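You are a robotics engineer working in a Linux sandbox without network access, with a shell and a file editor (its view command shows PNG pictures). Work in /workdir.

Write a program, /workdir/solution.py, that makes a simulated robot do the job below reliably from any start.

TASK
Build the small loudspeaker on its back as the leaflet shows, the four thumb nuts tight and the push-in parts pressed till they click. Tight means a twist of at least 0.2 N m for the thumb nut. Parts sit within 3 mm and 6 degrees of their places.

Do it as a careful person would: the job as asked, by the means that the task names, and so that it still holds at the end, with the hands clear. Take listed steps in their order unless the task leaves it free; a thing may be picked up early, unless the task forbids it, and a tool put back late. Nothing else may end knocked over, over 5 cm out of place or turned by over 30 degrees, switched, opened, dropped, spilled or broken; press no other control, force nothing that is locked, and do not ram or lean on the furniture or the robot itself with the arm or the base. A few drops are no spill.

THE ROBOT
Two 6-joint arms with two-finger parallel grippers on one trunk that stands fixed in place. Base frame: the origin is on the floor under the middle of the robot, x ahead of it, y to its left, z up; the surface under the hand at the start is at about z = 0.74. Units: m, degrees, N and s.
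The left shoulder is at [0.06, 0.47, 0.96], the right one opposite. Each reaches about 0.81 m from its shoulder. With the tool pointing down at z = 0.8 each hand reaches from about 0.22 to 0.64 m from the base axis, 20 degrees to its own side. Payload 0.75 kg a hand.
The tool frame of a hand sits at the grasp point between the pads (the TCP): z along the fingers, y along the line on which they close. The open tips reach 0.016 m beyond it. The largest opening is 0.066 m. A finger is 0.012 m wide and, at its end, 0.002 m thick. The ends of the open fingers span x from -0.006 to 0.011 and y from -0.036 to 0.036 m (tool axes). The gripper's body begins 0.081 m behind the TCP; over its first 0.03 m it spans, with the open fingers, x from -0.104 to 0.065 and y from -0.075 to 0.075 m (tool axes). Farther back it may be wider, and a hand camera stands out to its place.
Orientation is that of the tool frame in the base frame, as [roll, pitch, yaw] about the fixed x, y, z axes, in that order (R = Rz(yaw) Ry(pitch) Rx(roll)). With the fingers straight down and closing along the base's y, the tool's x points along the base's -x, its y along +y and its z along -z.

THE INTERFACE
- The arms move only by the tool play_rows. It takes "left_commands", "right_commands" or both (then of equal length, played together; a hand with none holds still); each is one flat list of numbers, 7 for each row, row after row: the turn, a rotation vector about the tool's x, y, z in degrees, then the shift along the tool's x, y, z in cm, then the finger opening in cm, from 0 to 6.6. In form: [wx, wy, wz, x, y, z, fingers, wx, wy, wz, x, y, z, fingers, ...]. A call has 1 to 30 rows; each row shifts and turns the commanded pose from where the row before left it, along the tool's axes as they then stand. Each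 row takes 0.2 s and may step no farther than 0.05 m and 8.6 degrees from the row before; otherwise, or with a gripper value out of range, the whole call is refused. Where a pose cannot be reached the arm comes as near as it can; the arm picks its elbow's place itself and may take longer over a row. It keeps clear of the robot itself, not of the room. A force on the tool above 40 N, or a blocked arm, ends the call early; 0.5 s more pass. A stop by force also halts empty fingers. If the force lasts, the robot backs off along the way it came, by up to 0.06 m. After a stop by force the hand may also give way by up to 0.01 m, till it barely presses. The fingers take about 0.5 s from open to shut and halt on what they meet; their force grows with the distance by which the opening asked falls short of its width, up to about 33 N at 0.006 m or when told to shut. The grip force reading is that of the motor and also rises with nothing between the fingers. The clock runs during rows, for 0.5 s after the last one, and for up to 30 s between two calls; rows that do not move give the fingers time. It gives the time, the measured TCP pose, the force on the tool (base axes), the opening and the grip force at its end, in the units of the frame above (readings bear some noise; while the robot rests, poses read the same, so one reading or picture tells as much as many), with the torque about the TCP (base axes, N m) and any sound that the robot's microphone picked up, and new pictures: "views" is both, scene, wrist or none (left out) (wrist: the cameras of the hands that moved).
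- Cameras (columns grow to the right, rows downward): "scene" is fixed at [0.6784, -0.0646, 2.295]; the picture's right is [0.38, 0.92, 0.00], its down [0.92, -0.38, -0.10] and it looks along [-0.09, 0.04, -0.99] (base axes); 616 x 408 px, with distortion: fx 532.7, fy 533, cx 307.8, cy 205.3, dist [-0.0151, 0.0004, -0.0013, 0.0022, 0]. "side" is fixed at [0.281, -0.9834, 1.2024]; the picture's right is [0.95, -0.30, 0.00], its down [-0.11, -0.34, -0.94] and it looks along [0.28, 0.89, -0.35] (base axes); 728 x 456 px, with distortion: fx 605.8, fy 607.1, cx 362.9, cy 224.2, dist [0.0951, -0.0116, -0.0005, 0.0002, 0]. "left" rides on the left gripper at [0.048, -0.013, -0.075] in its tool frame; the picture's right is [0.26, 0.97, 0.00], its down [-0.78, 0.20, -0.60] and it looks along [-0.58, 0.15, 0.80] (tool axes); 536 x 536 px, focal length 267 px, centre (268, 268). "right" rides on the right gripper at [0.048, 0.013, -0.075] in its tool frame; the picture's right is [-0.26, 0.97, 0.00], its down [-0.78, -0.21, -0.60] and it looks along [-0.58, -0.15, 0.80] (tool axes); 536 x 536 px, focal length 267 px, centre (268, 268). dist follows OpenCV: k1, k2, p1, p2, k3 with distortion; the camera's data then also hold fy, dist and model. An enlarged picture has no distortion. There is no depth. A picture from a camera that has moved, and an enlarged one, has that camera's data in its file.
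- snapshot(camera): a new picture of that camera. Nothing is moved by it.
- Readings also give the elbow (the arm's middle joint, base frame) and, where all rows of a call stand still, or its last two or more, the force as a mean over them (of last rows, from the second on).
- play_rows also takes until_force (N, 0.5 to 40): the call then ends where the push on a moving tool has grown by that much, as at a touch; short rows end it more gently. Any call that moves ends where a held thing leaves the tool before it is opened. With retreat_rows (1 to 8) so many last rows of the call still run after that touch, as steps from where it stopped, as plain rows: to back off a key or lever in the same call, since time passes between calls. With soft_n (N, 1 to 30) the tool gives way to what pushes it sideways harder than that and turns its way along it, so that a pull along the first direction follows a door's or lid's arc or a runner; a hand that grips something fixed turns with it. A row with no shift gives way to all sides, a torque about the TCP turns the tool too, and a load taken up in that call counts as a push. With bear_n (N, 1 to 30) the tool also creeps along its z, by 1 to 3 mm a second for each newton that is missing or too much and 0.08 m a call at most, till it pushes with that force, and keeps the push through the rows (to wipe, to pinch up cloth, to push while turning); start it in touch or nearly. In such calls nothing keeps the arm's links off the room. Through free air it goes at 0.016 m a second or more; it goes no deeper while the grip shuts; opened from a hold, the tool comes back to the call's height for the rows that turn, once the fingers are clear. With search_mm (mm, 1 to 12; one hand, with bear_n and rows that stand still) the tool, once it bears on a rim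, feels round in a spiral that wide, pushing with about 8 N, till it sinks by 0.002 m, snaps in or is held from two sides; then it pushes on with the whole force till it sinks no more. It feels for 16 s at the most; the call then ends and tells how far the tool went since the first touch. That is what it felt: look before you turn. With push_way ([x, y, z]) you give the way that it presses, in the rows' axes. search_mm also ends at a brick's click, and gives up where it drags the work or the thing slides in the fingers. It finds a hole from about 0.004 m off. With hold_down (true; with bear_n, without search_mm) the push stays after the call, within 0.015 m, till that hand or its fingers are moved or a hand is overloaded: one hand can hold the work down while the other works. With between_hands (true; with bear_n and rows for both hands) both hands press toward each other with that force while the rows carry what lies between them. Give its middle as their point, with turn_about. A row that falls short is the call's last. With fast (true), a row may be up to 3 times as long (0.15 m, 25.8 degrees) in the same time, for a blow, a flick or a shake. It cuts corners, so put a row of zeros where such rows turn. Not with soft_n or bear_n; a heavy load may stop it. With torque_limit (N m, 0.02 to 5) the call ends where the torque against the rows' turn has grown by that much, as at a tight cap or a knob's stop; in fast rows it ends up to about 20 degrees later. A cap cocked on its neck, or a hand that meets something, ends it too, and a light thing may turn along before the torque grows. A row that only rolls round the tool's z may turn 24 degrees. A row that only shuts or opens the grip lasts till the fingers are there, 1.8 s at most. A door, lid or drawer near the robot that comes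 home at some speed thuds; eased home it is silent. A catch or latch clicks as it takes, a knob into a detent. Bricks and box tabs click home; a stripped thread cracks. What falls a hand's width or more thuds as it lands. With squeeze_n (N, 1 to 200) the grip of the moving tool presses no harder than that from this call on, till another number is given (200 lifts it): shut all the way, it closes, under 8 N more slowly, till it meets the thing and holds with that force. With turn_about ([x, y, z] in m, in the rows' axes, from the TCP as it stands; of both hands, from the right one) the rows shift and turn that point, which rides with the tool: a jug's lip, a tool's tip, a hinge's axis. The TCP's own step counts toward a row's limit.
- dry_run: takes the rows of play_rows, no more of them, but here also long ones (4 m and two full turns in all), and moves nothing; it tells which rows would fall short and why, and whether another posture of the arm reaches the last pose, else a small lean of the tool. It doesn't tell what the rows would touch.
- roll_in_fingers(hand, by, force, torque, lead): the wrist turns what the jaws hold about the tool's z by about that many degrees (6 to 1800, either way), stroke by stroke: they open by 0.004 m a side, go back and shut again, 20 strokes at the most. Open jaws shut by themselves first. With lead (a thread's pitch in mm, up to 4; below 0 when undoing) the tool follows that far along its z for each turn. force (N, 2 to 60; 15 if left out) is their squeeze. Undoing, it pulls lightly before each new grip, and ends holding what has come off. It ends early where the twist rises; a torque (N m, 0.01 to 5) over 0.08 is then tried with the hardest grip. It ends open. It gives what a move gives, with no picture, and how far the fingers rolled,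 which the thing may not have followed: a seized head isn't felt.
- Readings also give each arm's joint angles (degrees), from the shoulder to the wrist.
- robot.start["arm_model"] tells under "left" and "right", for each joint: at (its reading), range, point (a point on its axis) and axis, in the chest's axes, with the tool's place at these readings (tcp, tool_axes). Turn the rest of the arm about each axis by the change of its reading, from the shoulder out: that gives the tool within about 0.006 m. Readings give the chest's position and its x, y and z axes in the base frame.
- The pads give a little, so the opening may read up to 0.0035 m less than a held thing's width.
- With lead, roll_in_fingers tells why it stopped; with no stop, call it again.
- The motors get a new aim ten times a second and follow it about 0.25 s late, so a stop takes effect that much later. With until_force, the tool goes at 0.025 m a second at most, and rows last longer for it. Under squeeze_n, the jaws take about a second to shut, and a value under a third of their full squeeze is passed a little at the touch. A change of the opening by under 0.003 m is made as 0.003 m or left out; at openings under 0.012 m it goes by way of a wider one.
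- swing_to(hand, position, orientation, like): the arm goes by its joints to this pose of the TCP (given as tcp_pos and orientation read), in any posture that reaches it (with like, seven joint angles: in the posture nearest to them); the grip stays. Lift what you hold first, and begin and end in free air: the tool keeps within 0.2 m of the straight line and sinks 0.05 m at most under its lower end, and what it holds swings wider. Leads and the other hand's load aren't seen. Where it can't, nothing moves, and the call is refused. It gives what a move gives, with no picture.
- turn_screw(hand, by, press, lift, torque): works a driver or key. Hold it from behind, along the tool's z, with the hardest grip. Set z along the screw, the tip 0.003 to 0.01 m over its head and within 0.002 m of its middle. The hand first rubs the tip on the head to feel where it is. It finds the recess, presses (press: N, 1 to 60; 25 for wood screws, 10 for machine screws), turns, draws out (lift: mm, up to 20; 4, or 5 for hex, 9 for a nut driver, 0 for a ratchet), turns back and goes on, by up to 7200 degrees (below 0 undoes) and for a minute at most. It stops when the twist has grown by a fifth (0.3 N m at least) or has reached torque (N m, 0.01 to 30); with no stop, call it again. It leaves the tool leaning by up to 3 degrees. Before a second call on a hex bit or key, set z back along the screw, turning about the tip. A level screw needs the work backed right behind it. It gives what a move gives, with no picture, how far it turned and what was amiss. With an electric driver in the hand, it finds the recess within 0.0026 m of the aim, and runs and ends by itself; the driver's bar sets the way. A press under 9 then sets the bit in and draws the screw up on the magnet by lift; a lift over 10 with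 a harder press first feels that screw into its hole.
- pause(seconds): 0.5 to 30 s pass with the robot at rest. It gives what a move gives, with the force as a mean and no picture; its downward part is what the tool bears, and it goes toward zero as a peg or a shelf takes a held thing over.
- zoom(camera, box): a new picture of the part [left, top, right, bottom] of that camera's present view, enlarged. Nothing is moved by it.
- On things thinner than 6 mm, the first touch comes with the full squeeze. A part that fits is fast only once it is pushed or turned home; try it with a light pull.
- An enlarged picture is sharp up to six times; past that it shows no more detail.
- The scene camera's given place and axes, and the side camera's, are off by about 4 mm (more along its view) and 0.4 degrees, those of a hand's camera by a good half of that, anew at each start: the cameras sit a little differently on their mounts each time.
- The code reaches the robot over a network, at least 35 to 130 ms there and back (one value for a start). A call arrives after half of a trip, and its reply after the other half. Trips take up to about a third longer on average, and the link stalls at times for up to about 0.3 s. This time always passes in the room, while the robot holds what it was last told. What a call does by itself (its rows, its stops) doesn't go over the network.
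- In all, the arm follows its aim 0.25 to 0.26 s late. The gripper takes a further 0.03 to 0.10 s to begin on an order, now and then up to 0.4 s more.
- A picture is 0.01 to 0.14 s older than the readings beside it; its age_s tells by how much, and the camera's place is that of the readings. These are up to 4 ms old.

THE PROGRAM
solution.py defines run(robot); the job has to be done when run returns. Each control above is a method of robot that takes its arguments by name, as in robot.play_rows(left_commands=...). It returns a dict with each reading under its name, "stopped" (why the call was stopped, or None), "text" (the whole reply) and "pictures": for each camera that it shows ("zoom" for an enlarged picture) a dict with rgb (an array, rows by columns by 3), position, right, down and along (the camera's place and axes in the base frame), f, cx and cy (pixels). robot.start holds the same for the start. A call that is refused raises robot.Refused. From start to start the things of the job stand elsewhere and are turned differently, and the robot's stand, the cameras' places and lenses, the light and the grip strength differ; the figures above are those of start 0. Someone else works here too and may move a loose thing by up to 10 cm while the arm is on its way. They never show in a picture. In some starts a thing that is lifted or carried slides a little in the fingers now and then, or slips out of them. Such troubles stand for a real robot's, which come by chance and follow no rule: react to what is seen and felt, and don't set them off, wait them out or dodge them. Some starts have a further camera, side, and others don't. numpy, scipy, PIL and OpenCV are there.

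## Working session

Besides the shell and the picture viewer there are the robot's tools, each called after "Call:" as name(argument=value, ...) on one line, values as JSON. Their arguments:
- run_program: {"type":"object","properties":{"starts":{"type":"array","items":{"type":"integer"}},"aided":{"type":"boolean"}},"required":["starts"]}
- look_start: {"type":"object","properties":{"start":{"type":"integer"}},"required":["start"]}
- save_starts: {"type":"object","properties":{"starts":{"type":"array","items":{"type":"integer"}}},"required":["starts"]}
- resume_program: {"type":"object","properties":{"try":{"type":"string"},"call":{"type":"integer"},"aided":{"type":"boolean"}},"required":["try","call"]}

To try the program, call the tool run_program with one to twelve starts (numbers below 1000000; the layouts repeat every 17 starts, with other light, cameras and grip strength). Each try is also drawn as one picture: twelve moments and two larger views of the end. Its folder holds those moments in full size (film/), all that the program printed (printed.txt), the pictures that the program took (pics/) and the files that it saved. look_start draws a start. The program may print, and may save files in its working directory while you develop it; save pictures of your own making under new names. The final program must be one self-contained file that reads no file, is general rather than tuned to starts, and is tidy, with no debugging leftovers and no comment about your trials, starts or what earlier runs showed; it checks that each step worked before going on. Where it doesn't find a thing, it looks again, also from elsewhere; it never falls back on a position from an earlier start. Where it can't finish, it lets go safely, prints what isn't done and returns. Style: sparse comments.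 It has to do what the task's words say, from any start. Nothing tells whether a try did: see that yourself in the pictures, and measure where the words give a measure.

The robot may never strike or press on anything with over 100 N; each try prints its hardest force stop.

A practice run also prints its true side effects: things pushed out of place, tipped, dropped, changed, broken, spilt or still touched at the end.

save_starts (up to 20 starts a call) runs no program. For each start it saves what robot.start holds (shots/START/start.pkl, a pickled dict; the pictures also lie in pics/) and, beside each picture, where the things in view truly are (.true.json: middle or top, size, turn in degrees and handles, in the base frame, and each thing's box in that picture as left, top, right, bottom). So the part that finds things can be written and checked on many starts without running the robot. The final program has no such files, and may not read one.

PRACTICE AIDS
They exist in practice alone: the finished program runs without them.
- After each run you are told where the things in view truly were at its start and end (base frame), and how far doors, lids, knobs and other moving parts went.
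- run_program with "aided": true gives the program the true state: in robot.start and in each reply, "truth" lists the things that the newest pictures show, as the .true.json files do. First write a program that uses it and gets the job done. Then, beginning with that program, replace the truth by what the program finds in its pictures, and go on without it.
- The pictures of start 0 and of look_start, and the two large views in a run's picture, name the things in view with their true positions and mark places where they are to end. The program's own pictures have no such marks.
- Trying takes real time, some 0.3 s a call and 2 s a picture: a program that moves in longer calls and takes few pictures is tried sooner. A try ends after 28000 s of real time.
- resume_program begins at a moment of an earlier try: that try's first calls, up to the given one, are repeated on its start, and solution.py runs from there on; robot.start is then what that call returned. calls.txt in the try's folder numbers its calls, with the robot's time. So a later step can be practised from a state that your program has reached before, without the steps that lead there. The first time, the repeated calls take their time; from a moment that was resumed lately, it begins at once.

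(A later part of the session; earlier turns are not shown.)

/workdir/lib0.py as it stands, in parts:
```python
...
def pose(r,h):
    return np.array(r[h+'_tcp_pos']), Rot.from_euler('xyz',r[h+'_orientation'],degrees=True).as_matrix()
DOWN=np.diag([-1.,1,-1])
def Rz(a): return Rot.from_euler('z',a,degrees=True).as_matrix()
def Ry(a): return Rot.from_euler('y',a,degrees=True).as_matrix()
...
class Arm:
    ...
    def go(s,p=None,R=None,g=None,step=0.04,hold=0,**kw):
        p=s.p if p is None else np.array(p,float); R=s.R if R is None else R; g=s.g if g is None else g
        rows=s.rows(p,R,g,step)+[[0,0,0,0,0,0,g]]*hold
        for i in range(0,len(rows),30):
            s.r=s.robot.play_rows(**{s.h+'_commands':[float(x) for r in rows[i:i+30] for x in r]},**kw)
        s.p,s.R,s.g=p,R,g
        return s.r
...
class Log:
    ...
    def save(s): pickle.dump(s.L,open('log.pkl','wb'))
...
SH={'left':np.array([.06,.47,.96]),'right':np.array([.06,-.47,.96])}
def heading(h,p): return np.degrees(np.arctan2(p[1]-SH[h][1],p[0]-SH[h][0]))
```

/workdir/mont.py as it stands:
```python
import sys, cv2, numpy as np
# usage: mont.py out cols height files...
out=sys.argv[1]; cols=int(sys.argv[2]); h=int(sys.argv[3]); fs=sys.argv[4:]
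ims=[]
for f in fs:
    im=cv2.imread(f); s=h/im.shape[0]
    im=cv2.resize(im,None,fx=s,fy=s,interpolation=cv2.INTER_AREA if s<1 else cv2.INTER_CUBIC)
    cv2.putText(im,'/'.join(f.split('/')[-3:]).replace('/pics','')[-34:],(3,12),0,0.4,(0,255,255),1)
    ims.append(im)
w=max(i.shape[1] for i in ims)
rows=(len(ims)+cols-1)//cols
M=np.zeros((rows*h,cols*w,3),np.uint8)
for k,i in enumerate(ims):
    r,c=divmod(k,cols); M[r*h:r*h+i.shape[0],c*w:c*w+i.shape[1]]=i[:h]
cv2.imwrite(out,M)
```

```bash
cd /workdir; ls runs; ls runs/*start13; cut -c1-170 runs/*start13/printed.txt | head -50 | tail -30
```

```text
002_start0
003_start0
004_start1
004_start13
004_start3
calls.txt
film
film.png
log.pkl
pics
printed.txt
solution.py
 t 65.0 cmd [0.428  0.0779 0.8819] err mm [-0.8 -0.6  6.2] rot [-0.6 -0.   0.2] F [-3.0, 3.0, 2.4] gap 0.0659 None
 t 70.6 cmd [0.3702 0.041  0.9098] err mm [  2.7   0.8 -14.4] rot [ 1.   1.  -0.3] F [14.3, -15.4, 0.3] gap 0.0659 None
 t 72.3 cmd [0.3232 0.0173 0.9039] err mm [1.6 0.9 4.5] rot [-0.2  0.1  0.4] F [-9.7, 13.1, -1.4] gap 0.0659 None
 t 74.9 cmd [0.3917 0.0842 0.9168] err mm [ -0.8   0.4 -12.9] rot [ 1.1  1.5 -0.1] F [12.2, -15.1, -0.4] gap 0.0659 None
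 t 77.9 cmd [0.3152 0.0933 0.9445] err mm [ 0.6 -0.9 -8.4] rot [ 0.8  0.5 -0. ] F [7.7, -11.5, -2.0] gap 0.0659 None
 t 79.3 cmd [0.3372 0.0437 0.8966] err mm [ 0.3 -0.5  4.3] rot [-0.2 -0.1 -0.2] F [-7.4, 13.6, -0.6] gap 0.0659 None
 t 90.0 cmd [0.3249 0.0295 0.9674] err mm [ 4.7 -0.7  4.1] rot [ 0.1 -0.3 -0.4] F [-7.7, -15.3, -4.6] gap 0.0659 None
 t 92.0 cmd [ 0.3286 -0.0726  0.962 ] err mm [ -0.2   1.8 -12.8] rot [-1.3  0.6 -0.1] F [10.6, 14.7, 0.8] gap 0.0659 None
 t 94.2 cmd [ 0.45   -0.0573  0.93  ] err mm [-2.4  3.3  3.9] rot [ 0.7 -0.1 -0.2] F [-13.6, -17.8, -3.3] gap 0.0659 None
 t 98.9 cmd [0.2387 0.0213 0.9684] err mm [  1.6  -1.9 -15.8] rot [-1.9  0.3  0.1] F [-0.2, -2.2, -6.3] gap 0.0659 None
 t 101.7 cmd [ 0.3916 -0.0302  0.9587] err mm [-1.3  0.5  3.1] rot [ 0.1 -0.4 -0.2] F [-13.9, -18.1, -6.0] gap 0.0659 None
 t 102.9 cmd [ 0.3521 -0.0623  0.9412] err mm [  1.3   2.3 -13.1] rot [-1.4  0.8  0.1] F [11.8, 15.1, 1.0] gap 0.0659 None
 t 105.7 cmd [0.349  0.0203 0.9809] err mm [ 0.8 -6.6 -0.1] rot [ 0.2 -0.5  3.7] F [-1.5, -4.9, 0.5] gap 0.0659 None
 t 108.4 cmd [ 0.3401 -0.0425  0.9423] err mm [  3.7  -4.8 -17.4] rot [-1.2  0.7  3.4] F [7.7, 12.2, -2.2] gap 0.0659 None
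 t 109.6 cmd [ 0.3703 -0.009   0.9383] err mm [  0.9  -3.4 -16.9] rot [-1.7  0.9  3.6] F [12.5, 17.8, 1.0] gap 0.0659 None
 t 110.6 cmd [ 0.3833 -0.0313  0.9189] err mm [  2.4  -1.5 -17.4] rot [-1.5  1.1  3.5] F [13.1, 19.5, 1.0] gap 0.0659 None
 t 112.7 cmd [ 0.3146 -0.0154  0.8825] err mm [  3.7  -8.1 -16.8] rot [-1.2  0.7  3.8] F [8.0, 13.4, -3.1] gap 0.0659 None
 t 113.9 cmd [0.3005 0.023  0.8791] err mm [  0.7  -8.5 -17.3] rot [-1.4  0.6  3.7] F [8.0, 16.0, -2.3] gap 0.0659 None
 t 116.1 cmd [ 0.4192 -0.0345  0.9139] err mm [-35.5  16.5  -8.5] rot [ 12.3  -6.4 -16.1] F [-2.6, -3.7, 1.6] gap 0.0659 None
 t 118.1 cmd [0.3589 0.     0.9644] err mm [-29.   19.4 -25.6] rot [ 10.   -5.8 -15.8] F [9.2, 14.6, 0.0] gap 0.0659 None
 t 121.1 cmd [ 0.2585 -0.0143  0.908 ] err mm [-19.9  56.9 -17.5] rot [ 12.   -6.9 -15.6] F [-3.8, -14.3, -0.9] gap 0.0659 None
 t 122.5 cmd [ 0.3193 -0.0068  0.9707] err mm [-33.7  28.1 -36.3] rot [  9.5  -6.1 -15.9] F [0.0, 0.4, -6.5] gap 0.0659 None
 t 123.9 cmd [0.2545 0.0064 0.8993] err mm [-17.   58.5 -13. ] rot [ 12.2  -6.7 -15.9] F [1.2, 3.4, 3.9] gap 0.0659 None
 t 125.5 cmd [0.326  0.0211 0.9709] err mm [-27.   24.3  -9.1] rot [ 11.9  -6.8 -15.7] F [-11.7, -22.3, -5.8] gap 0.0659 None
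 t 127.1 cmd [0.3356 0.0219 0.9112] err mm [-16.9  31.6 -27.6] rot [  9.9  -5.9 -16.3] F [9.9, 20.9, -1.1] gap 0.0659 None
 t 128.7 cmd [ 0.3598 -0.0508  0.8999] err mm [-34.6  36.3 -18.6] rot [ 12.1  -6.4 -16. ] F [-11.7, -20.0, -1.3] gap 0.0659 None
 t 131.4 cmd [0.2911 0.0393 0.8986] err mm [ -7.8  47.6 -27.2] rot [  9.7  -5.9 -15.4] F [15.0, 25.3, -0.3] gap 0.0659 None
 t 133.0 cmd [0.2486 0.0487 0.9445] err mm [ -9.8  52.8 -28.9] rot [  9.9  -6.3 -15.7] F [8.1, 25.0, 1.2] gap 0.0659 None
real 186.50918436050415
                                                                                                                                                                          
```

```bash
cd /workdir; grep -n -i "force on\|stopp" runs/004_start1/printed.txt | cut -c1-300| head -3; grep -v None runs/004_start1/printed.txt | cut -c1-300 | head -3; python3 mont.py /tmp/m.png 4 400 $(ls runs/004_start13/pics/0[0-9]*_left.png | sed -n 2,9p)
```

```text
1: t 3.6 cmd [0.2  0.6  1.05] err mm [  1.8 -32.1  -4.6] rot [-2.9 -0.5 -9.9] F [-1.9, -0.9, 0.8] gap 0.0659 stopped in row 14 (left hand): the force on the tool passed its limit at 47 N (the readings are from after the stop); the commanded pose is now the measured one
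 t 3.6 cmd [0.2  0.6  1.05] err mm [  1.8 -32.1  -4.6] rot [-2.9 -0.5 -9.9] F [-1.9, -0.9, 0.8] gap 0.0659 stopped in row 14 (left hand): the force on the tool passed its limit at 47 N (the readings are from after the stop); the commanded pose is now the measured one
real 119.07818865776062
                                                                                                                                                                                                                                                                                                            
```

View /tmp/m.png

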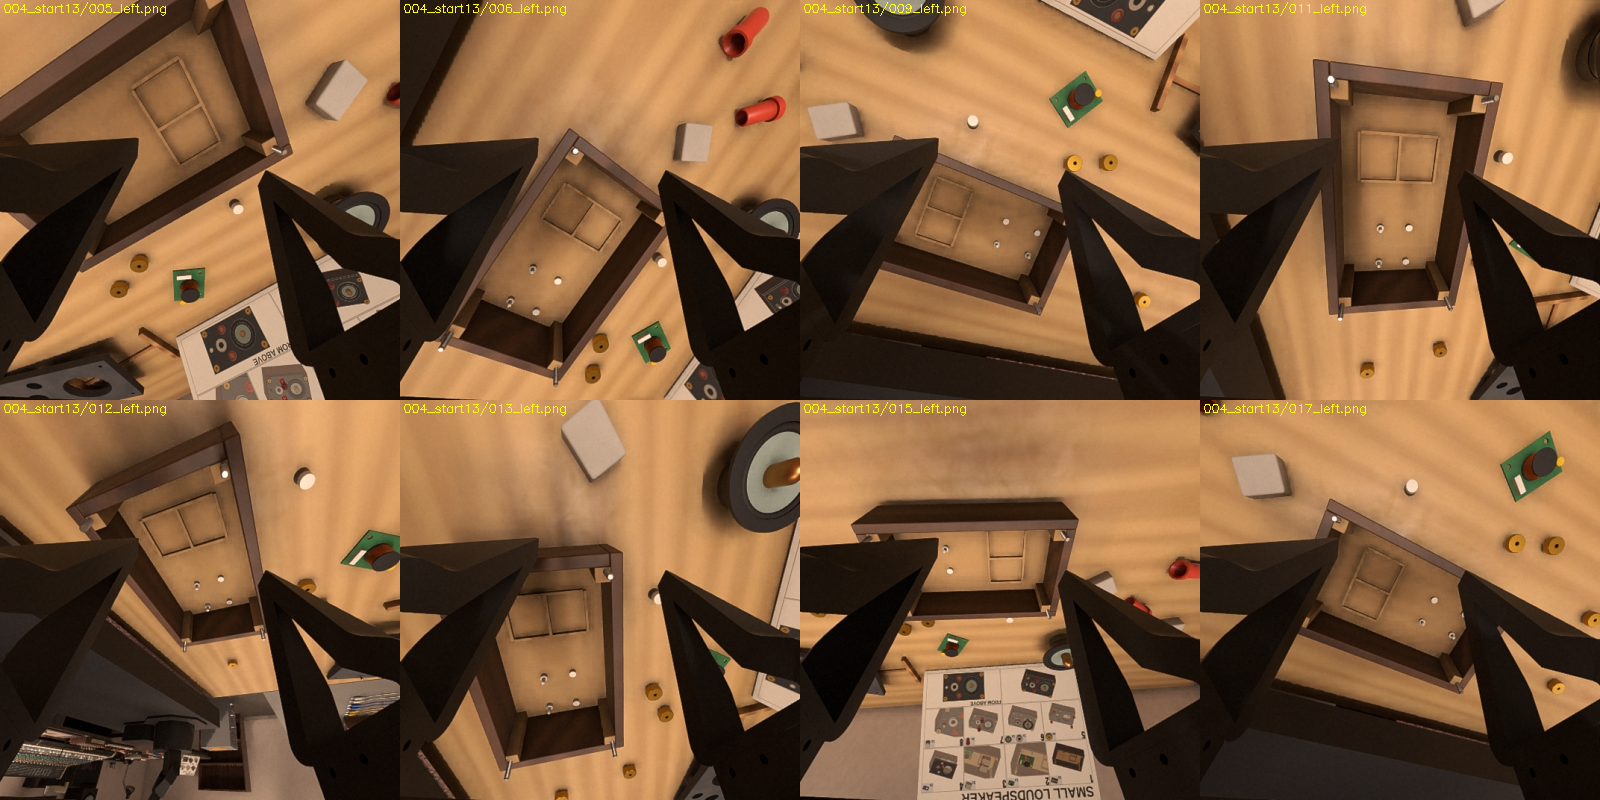

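```bash
cd /workdir; cat >> lib0.py <<'EOF'
def proj(P,X):
    q=(np.asarray(X)-P['position'])@np.array([P['right'],P['down'],P['along']]).T
    return q[...,:2]/q[...,2:]*P['f']+[P['cx'],P['cy']], q[...,2]
def zoom_at(robot,cam,P,X,size):
    u,d=proj(P,X); H,W=P['rgb'].shape[:2]; w=max(size/d*P['f']/2,H/12)
    l=int(np.clip(u[0]-w*W/H,0,W-2*w*W/H)); t=int(np.clip(u[1]-w,0,H-2*w))
    return robot.zoom(camera=cam,box=[l,t,int(l+2*w*W/H),int(t+2*w)])
EOF
cat lib0.py > solution.py; cat >> solution.py <<'EOF'
def run(robot):
    robot=Log(robot); t0=time.time()
    A={h:Arm(robot,h) for h in('left','right')}
    P=robot.start['pictures']['side']
    a=A['right']
    for yaw,g in((0,6.6),(90,6.6),(90,0),(0,0)):
        p=np.array([0.4,-0.5,1.0])
        v=p-P['position']; y0=np.degrees(np.arctan2(v[1],v[0]))
        a.go(p,Rz(y0-yaw)@DOWN,g,hold=3); zoom_at(robot,'side',P,p+[0,0,.06],0.22); robot.snapshot(camera='right')
    a.go(g=6.6)
    T=robot.start['truth']; done=set()
    for t in T:
        c=np.array(t['centre']); h='left' if c[1]>0 else 'right'; a=A[h]
        r=np.linalg.norm((c-SH[h])[:2])
        if t['name'] in done or t['name'] in('baffle rest','speaker cabinet','leaflet') or r>0.66: continue
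        done.add(t['name']); print(len(robot.L),t)
        hd=heading(h,c); big=max(t['size'])
        for dy,tilt,back,up in((0,0,0.0,0.10),(0,-25,0.13,0.06),(70,0,0.1,0.09)):
            p=c+Rz(hd+dy)@[-back,0,up]
            if back==0: p=c+Rz(hd)@[0.02 if r<.56 else -0.08,0,up]
            a.go(p,Rz(hd+dy)@Ry(tilt)@DOWN,hold=1,views='wrist')
            zoom_at(robot,h,a.r['pictures'][h],c,big*1.4+0.03)
        a.go(a.p+[0,0,.06])
    robot.save(); print(' '*1500)
EOF
```

```text
(no output)
```

Call:
run_program(starts=[7], aided=true)

```text
start 7: the program crashed; ended at 27 s after 22 calls; force stops 0; side effects: none; picture: runs/005_start7/film.png
truly, at the start (base frame, m): speaker cabinet middle [0.55, 0.016, 0.785], turned 169.0 degrees; damping block middle [0.596, 0.488, 0.752], turned 62.0 degrees; damping block middle [0.383, 0.215, 0.752], turned -12.0 degrees; speaker baffle middle [0.518, -0.472, 0.766], turned -17.0 degrees; crossover board middle [0.642, 0.186, 0.752], turned -132.0 degrees; thumb nut middle [0.517, -0.2, 0.747], turned -91.0 degrees; thumb nut middle [0.322, -0.081, 0.747], turned -80.0 degrees; thumb nut middle [0.428, -0.156, 0.747], turned 35.0 degrees; thumb nut middle [0.526, -0.475, 0.747], turned 103.0 degrees; woofer middle [0.412, 0.402, 0.775], turned -21.0 degrees; tweeter middle [0.569, 0.298, 0.756], turned 84.0 degrees; bass vent middle [0.665, 0.355, 0.755], turned 165.0 degrees; bass vent middle [0.347, 0.146, 0.755], turned -174.0 degrees; level knob middle [0.648, -0.137, 0.749], turned -5.0 degrees
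truly, at the end (base frame, m): speaker cabinet middle [0.55, 0.016, 0.785], turned 169.0 degrees; damping block middle [0.596, 0.488, 0.752], turned 62.0 degrees; damping block middle [0.383, 0.215, 0.752], turned -12.0 degrees; speaker baffle middle [0.518, -0.472, 0.766], turned -17.0 degrees; crossover board middle [0.642, 0.186, 0.752], turned -132.0 degrees; thumb nut middle [0.517, -0.2, 0.747], turned -91.0 degrees; thumb nut middle [0.322, -0.081, 0.747], turned -80.0 degrees; thumb nut middle [0.428, -0.156, 0.747], turned 35.0 degrees; thumb nut middle [0.526, -0.475, 0.747], turned 103.0 degrees; woofer middle [0.412, 0.402, 0.775], turned -21.0 degrees; tweeter middle [0.569, 0.298, 0.756], turned 84.0 degrees; bass vent middle [0.665, 0.355, 0.755], turned 165.0 degrees; bass vent middle [0.347, 0.146, 0.755], turned -174.0 degrees; level knob middle [0.648, -0.137, 0.749], turned -5.0 degrees; baffle rest middle [0.636, -0.353, 0.747], turned -77.0 degrees
14 {'name': 'damping block', 'centre': [0.596, 0.488, 0.752], 'size': [0.05, 0.041, 0.024], 'yaw': 62.0, 'tilt': 0, 'foot_top_z': [0.74, 0.764]}
21 {'name': 'speaker baffle', 'centre': [0.518, -0.472, 0.766], 'size': [0.26, 0.16, 0.024], 'yaw': -17.0, 'tilt': 0, 'foot_top_z': [0.754, 0.778]}
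Traceback (most recent call last):
  File "solution.py", line 75, in run
    zoom_at(robot,h,a.r['pictures'][h],c,big*1.4+0.03)
    ~~~~~~~^^^^^^^^^^^^^^^^^^^^^^^^^^^^^^^^^^^^^^^^^^^
  File "solution.py", line 53, in zoom_at
    return robot.zoom(camera=cam,box=[l,t,int(l+2*w*W/H),int(t+2*w)])
           ~~~~~~~~~~^^^^^^^^^^^^^^^^^^^^^^^^^^^^^^^^^^^^^^^^^^^^^^^^
  File "solution.py", line 41, in f
    r=getattr(s.robot,n)(**kw); s.L.append((n,kw,s.strip(r))); return r
Refused: -122 is not a number from 0 to 536
```

```bash
cd /workdir; cut -c1-200 runs/005*/printed.txt | head -12; ls runs/005*/pics/*zoom.png | tr '\n' ' ' | sed 's/runs.005_start7.pics.//g'; python3 mont.py /tmp/m.png 2 456 $(ls runs/005*/pics/*zoom.png | head -4);  python3 mont.py /tmp/m2.png 6 330 $(ls runs/005*/pics/*zoom.png | tail -n +5)
```

```text
14 {'name': 'damping block', 'centre': [0.596, 0.488, 0.752], 'size': [0.05, 0.041, 0.024], 'yaw': 62.0, 'tilt': 0, 'foot_top_z': [0.74, 0.764]}
21 {'name': 'speaker baffle', 'centre': [0.518, -0.472, 0.766], 'size': [0.26, 0.16, 0.024], 'yaw': -17.0, 'tilt': 0, 'foot_top_z': [0.754, 0.778]}
Traceback (most recent call last):
  File "solution.py", line 75, in run
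    zoom_at(robot,h,a.r['pictures'][h],c,big*1.4+0.03)
    ~~~~~~~^^^^^^^^^^^^^^^^^^^^^^^^^^^^^^^^^^^^^^^^^^^
  File "solution.py", line 53, in zoom_at
    return robot.zoom(camera=cam,box=[l,t,int(l+2*w*W/H),int(t+2*w)])
002_zoom.png 006_zoom.png 009_zoom.png 013_zoom.png 018_zoom.png 020_zoom.png 022_zoom.png 
```

View /tmp/m.png

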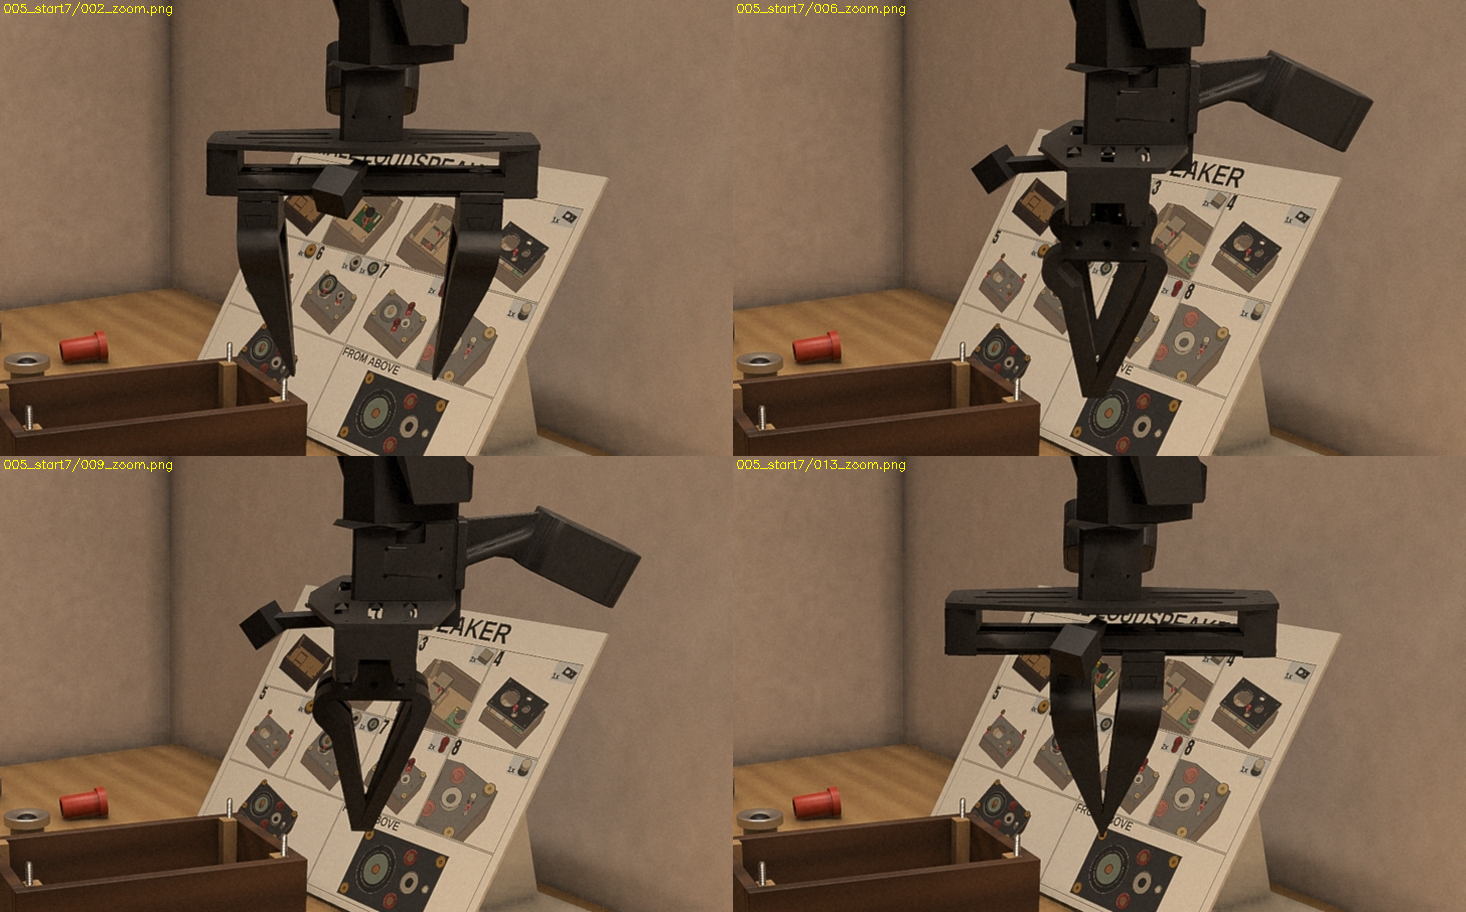

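View /tmp/m2.png

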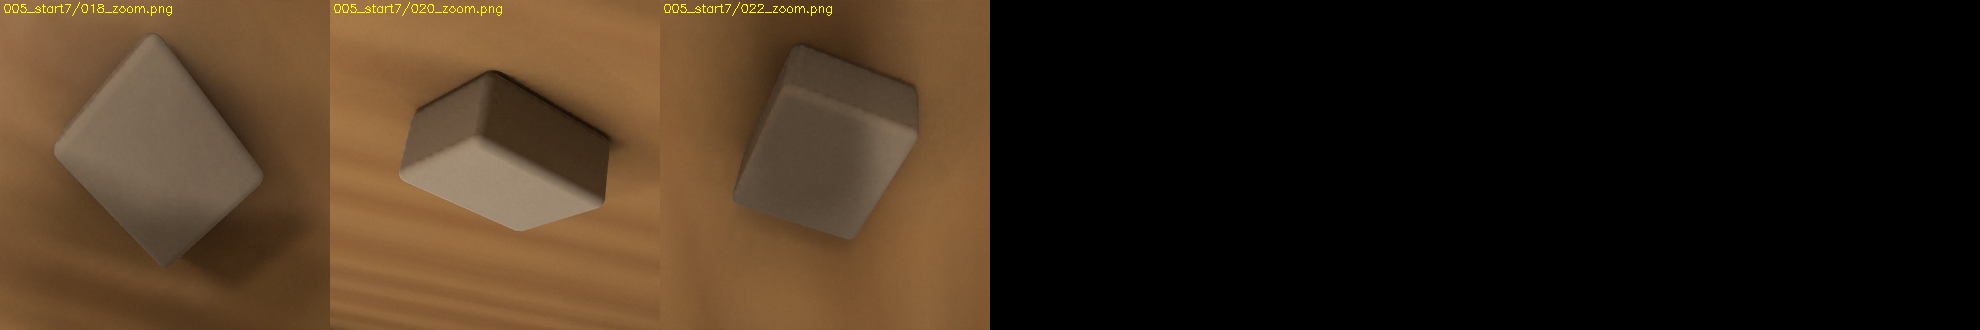

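```bash
cd /workdir; sed -i 's|w=max(size/d\*P\[.f.\]/2,H/12)|w=min(max(size/d*P["f"]/2,H/12),H/2-1)|' lib0.py
cat lib0.py > solution.py; cat >> solution.py <<'EOF'
def run(robot):
    robot=Log(robot); t0=time.time()
    A={h:Arm(robot,h) for h in('left','right')}
    P=robot.start['pictures']['side']
    T=robot.start['truth']; done=set()
    for t in T:
        if t['name'] in('woofer','tweeter','bass vent','crossover board','level knob'): zoom_at(robot,'side',P,t['centre'],.05)
    for t in T:
        c=np.array(t['centre']); h='left' if c[1]>0 else 'right'; a=A[h]
        r=np.linalg.norm((c-SH[h])[:2])
        if t['name'] in done or t['name'] in('baffle rest','speaker cabinet','leaflet','damping block') or r>0.66: continue
        done.add(t['name']); print(len(robot.L),t['name'])
        hd=heading(h,c); big=max(t['size'])
        for dy,tilt,back,up in((0,0,0.0,0.10),(0,-25,0.14,0.06),(70,0,0.1,0.09)):
            p=c+Rz(hd+dy)@[-back,0,up]
            if back==0: p=c+Rz(hd)@[0.02 if r<.56 else -0.08,0,up]
            a.go(p,Rz(hd+dy)@Ry(tilt)@DOWN,hold=1,views='wrist')
            if a.r['stopped'] or 'out of reach' in a.r['text']: a.p,a.R=pose(a.r,h)
            zoom_at(robot,h,a.r['pictures'][h],c,big*1.4+0.03)
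        a.go(a.p+[0,0,.06])
    robot.save(); print(' '*1500)
EOF
```

```text
(no output)
```

Call:
run_program(starts=[14], aided=true)

```text
start 14: the program ran to its end; ended at 61 s after 55 calls; force stops 0; side effects: none; picture: runs/006_start14/film.png
truly, at the start (base frame, m): speaker cabinet middle [0.518, -0.071, 0.785], turned -88.0 degrees; damping block middle [0.515, 0.299, 0.752], turned 79.0 degrees; damping block middle [0.615, 0.293, 0.752], turned -178.0 degrees; speaker baffle middle [0.548, -0.36, 0.76], turned 11.0 degrees; crossover board middle [0.481, 0.194, 0.752], turned -19.0 degrees; thumb nut middle [0.54, -0.26, 0.747], turned 77.0 degrees; thumb nut middle [0.328, -0.091, 0.747], turned -169.0 degrees; thumb nut middle [0.669, -0.143, 0.747], turned -130.0 degrees; thumb nut middle [0.335, -0.297, 0.747], turned 163.0 degrees; woofer middle [0.345, 0.274, 0.775], turned -83.0 degrees; tweeter middle [0.612, 0.174, 0.756], turned 100.0 degrees; bass vent middle [0.719, 0.346, 0.755], turned -120.0 degrees; bass vent middle [0.37, 0.386, 0.755], turned -73.0 degrees; level knob middle [0.407, -0.074, 0.749], turned -137.0 degrees
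truly, at the end (base frame, m): speaker cabinet middle [0.518, -0.071, 0.785], turned -88.0 degrees; damping block middle [0.515, 0.299, 0.752], turned 79.0 degrees; damping block middle [0.615, 0.293, 0.752], turned -178.0 degrees; speaker baffle middle [0.548, -0.36, 0.76], turned 11.0 degrees; crossover board middle [0.481, 0.194, 0.752], turned -19.0 degrees; thumb nut middle [0.54, -0.26, 0.747], turned 77.0 degrees; thumb nut middle [0.328, -0.091, 0.747], turned -169.0 degrees; thumb nut middle [0.669, -0.143, 0.747], turned -130.0 degrees; thumb nut middle [0.335, -0.297, 0.747], turned 163.0 degrees; woofer middle [0.344, 0.274, 0.775], turned -81.0 degrees; tweeter middle [0.612, 0.174, 0.756], turned 100.0 degrees; bass vent middle [0.719, 0.346, 0.755], turned -120.0 degrees; bass vent middle [0.37, 0.386, 0.755], turned -73.0 degrees; level knob middle [0.407, -0.074, 0.749], turned -137.0 degrees; baffle rest middle [0.651, -0.381, 0.747], turned -103.0 degrees; leaflet middle [0.818, -0.009, 0.873], turned -94.0 degrees
7 speaker baffle
14 crossover board
21 thumb nut
28 woofer
35 tweeter
42 bass vent
49 level knob
```

```bash
cd /workdir; cut -c1-200 runs/006*/printed.txt | head -12; python3 mont.py /tmp/m.png 3 380 $(ls runs/006*/pics/*zoom.png | head -6);  python3 mont.py /tmp/m2.png 6 330 $(ls runs/006*/pics/*zoom.png | tail -n +7)
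```

```text
7 speaker baffle
14 crossover board
21 thumb nut
28 woofer
35 tweeter
42 bass vent
49 level knob
                                                                                                                                                                                                        
```

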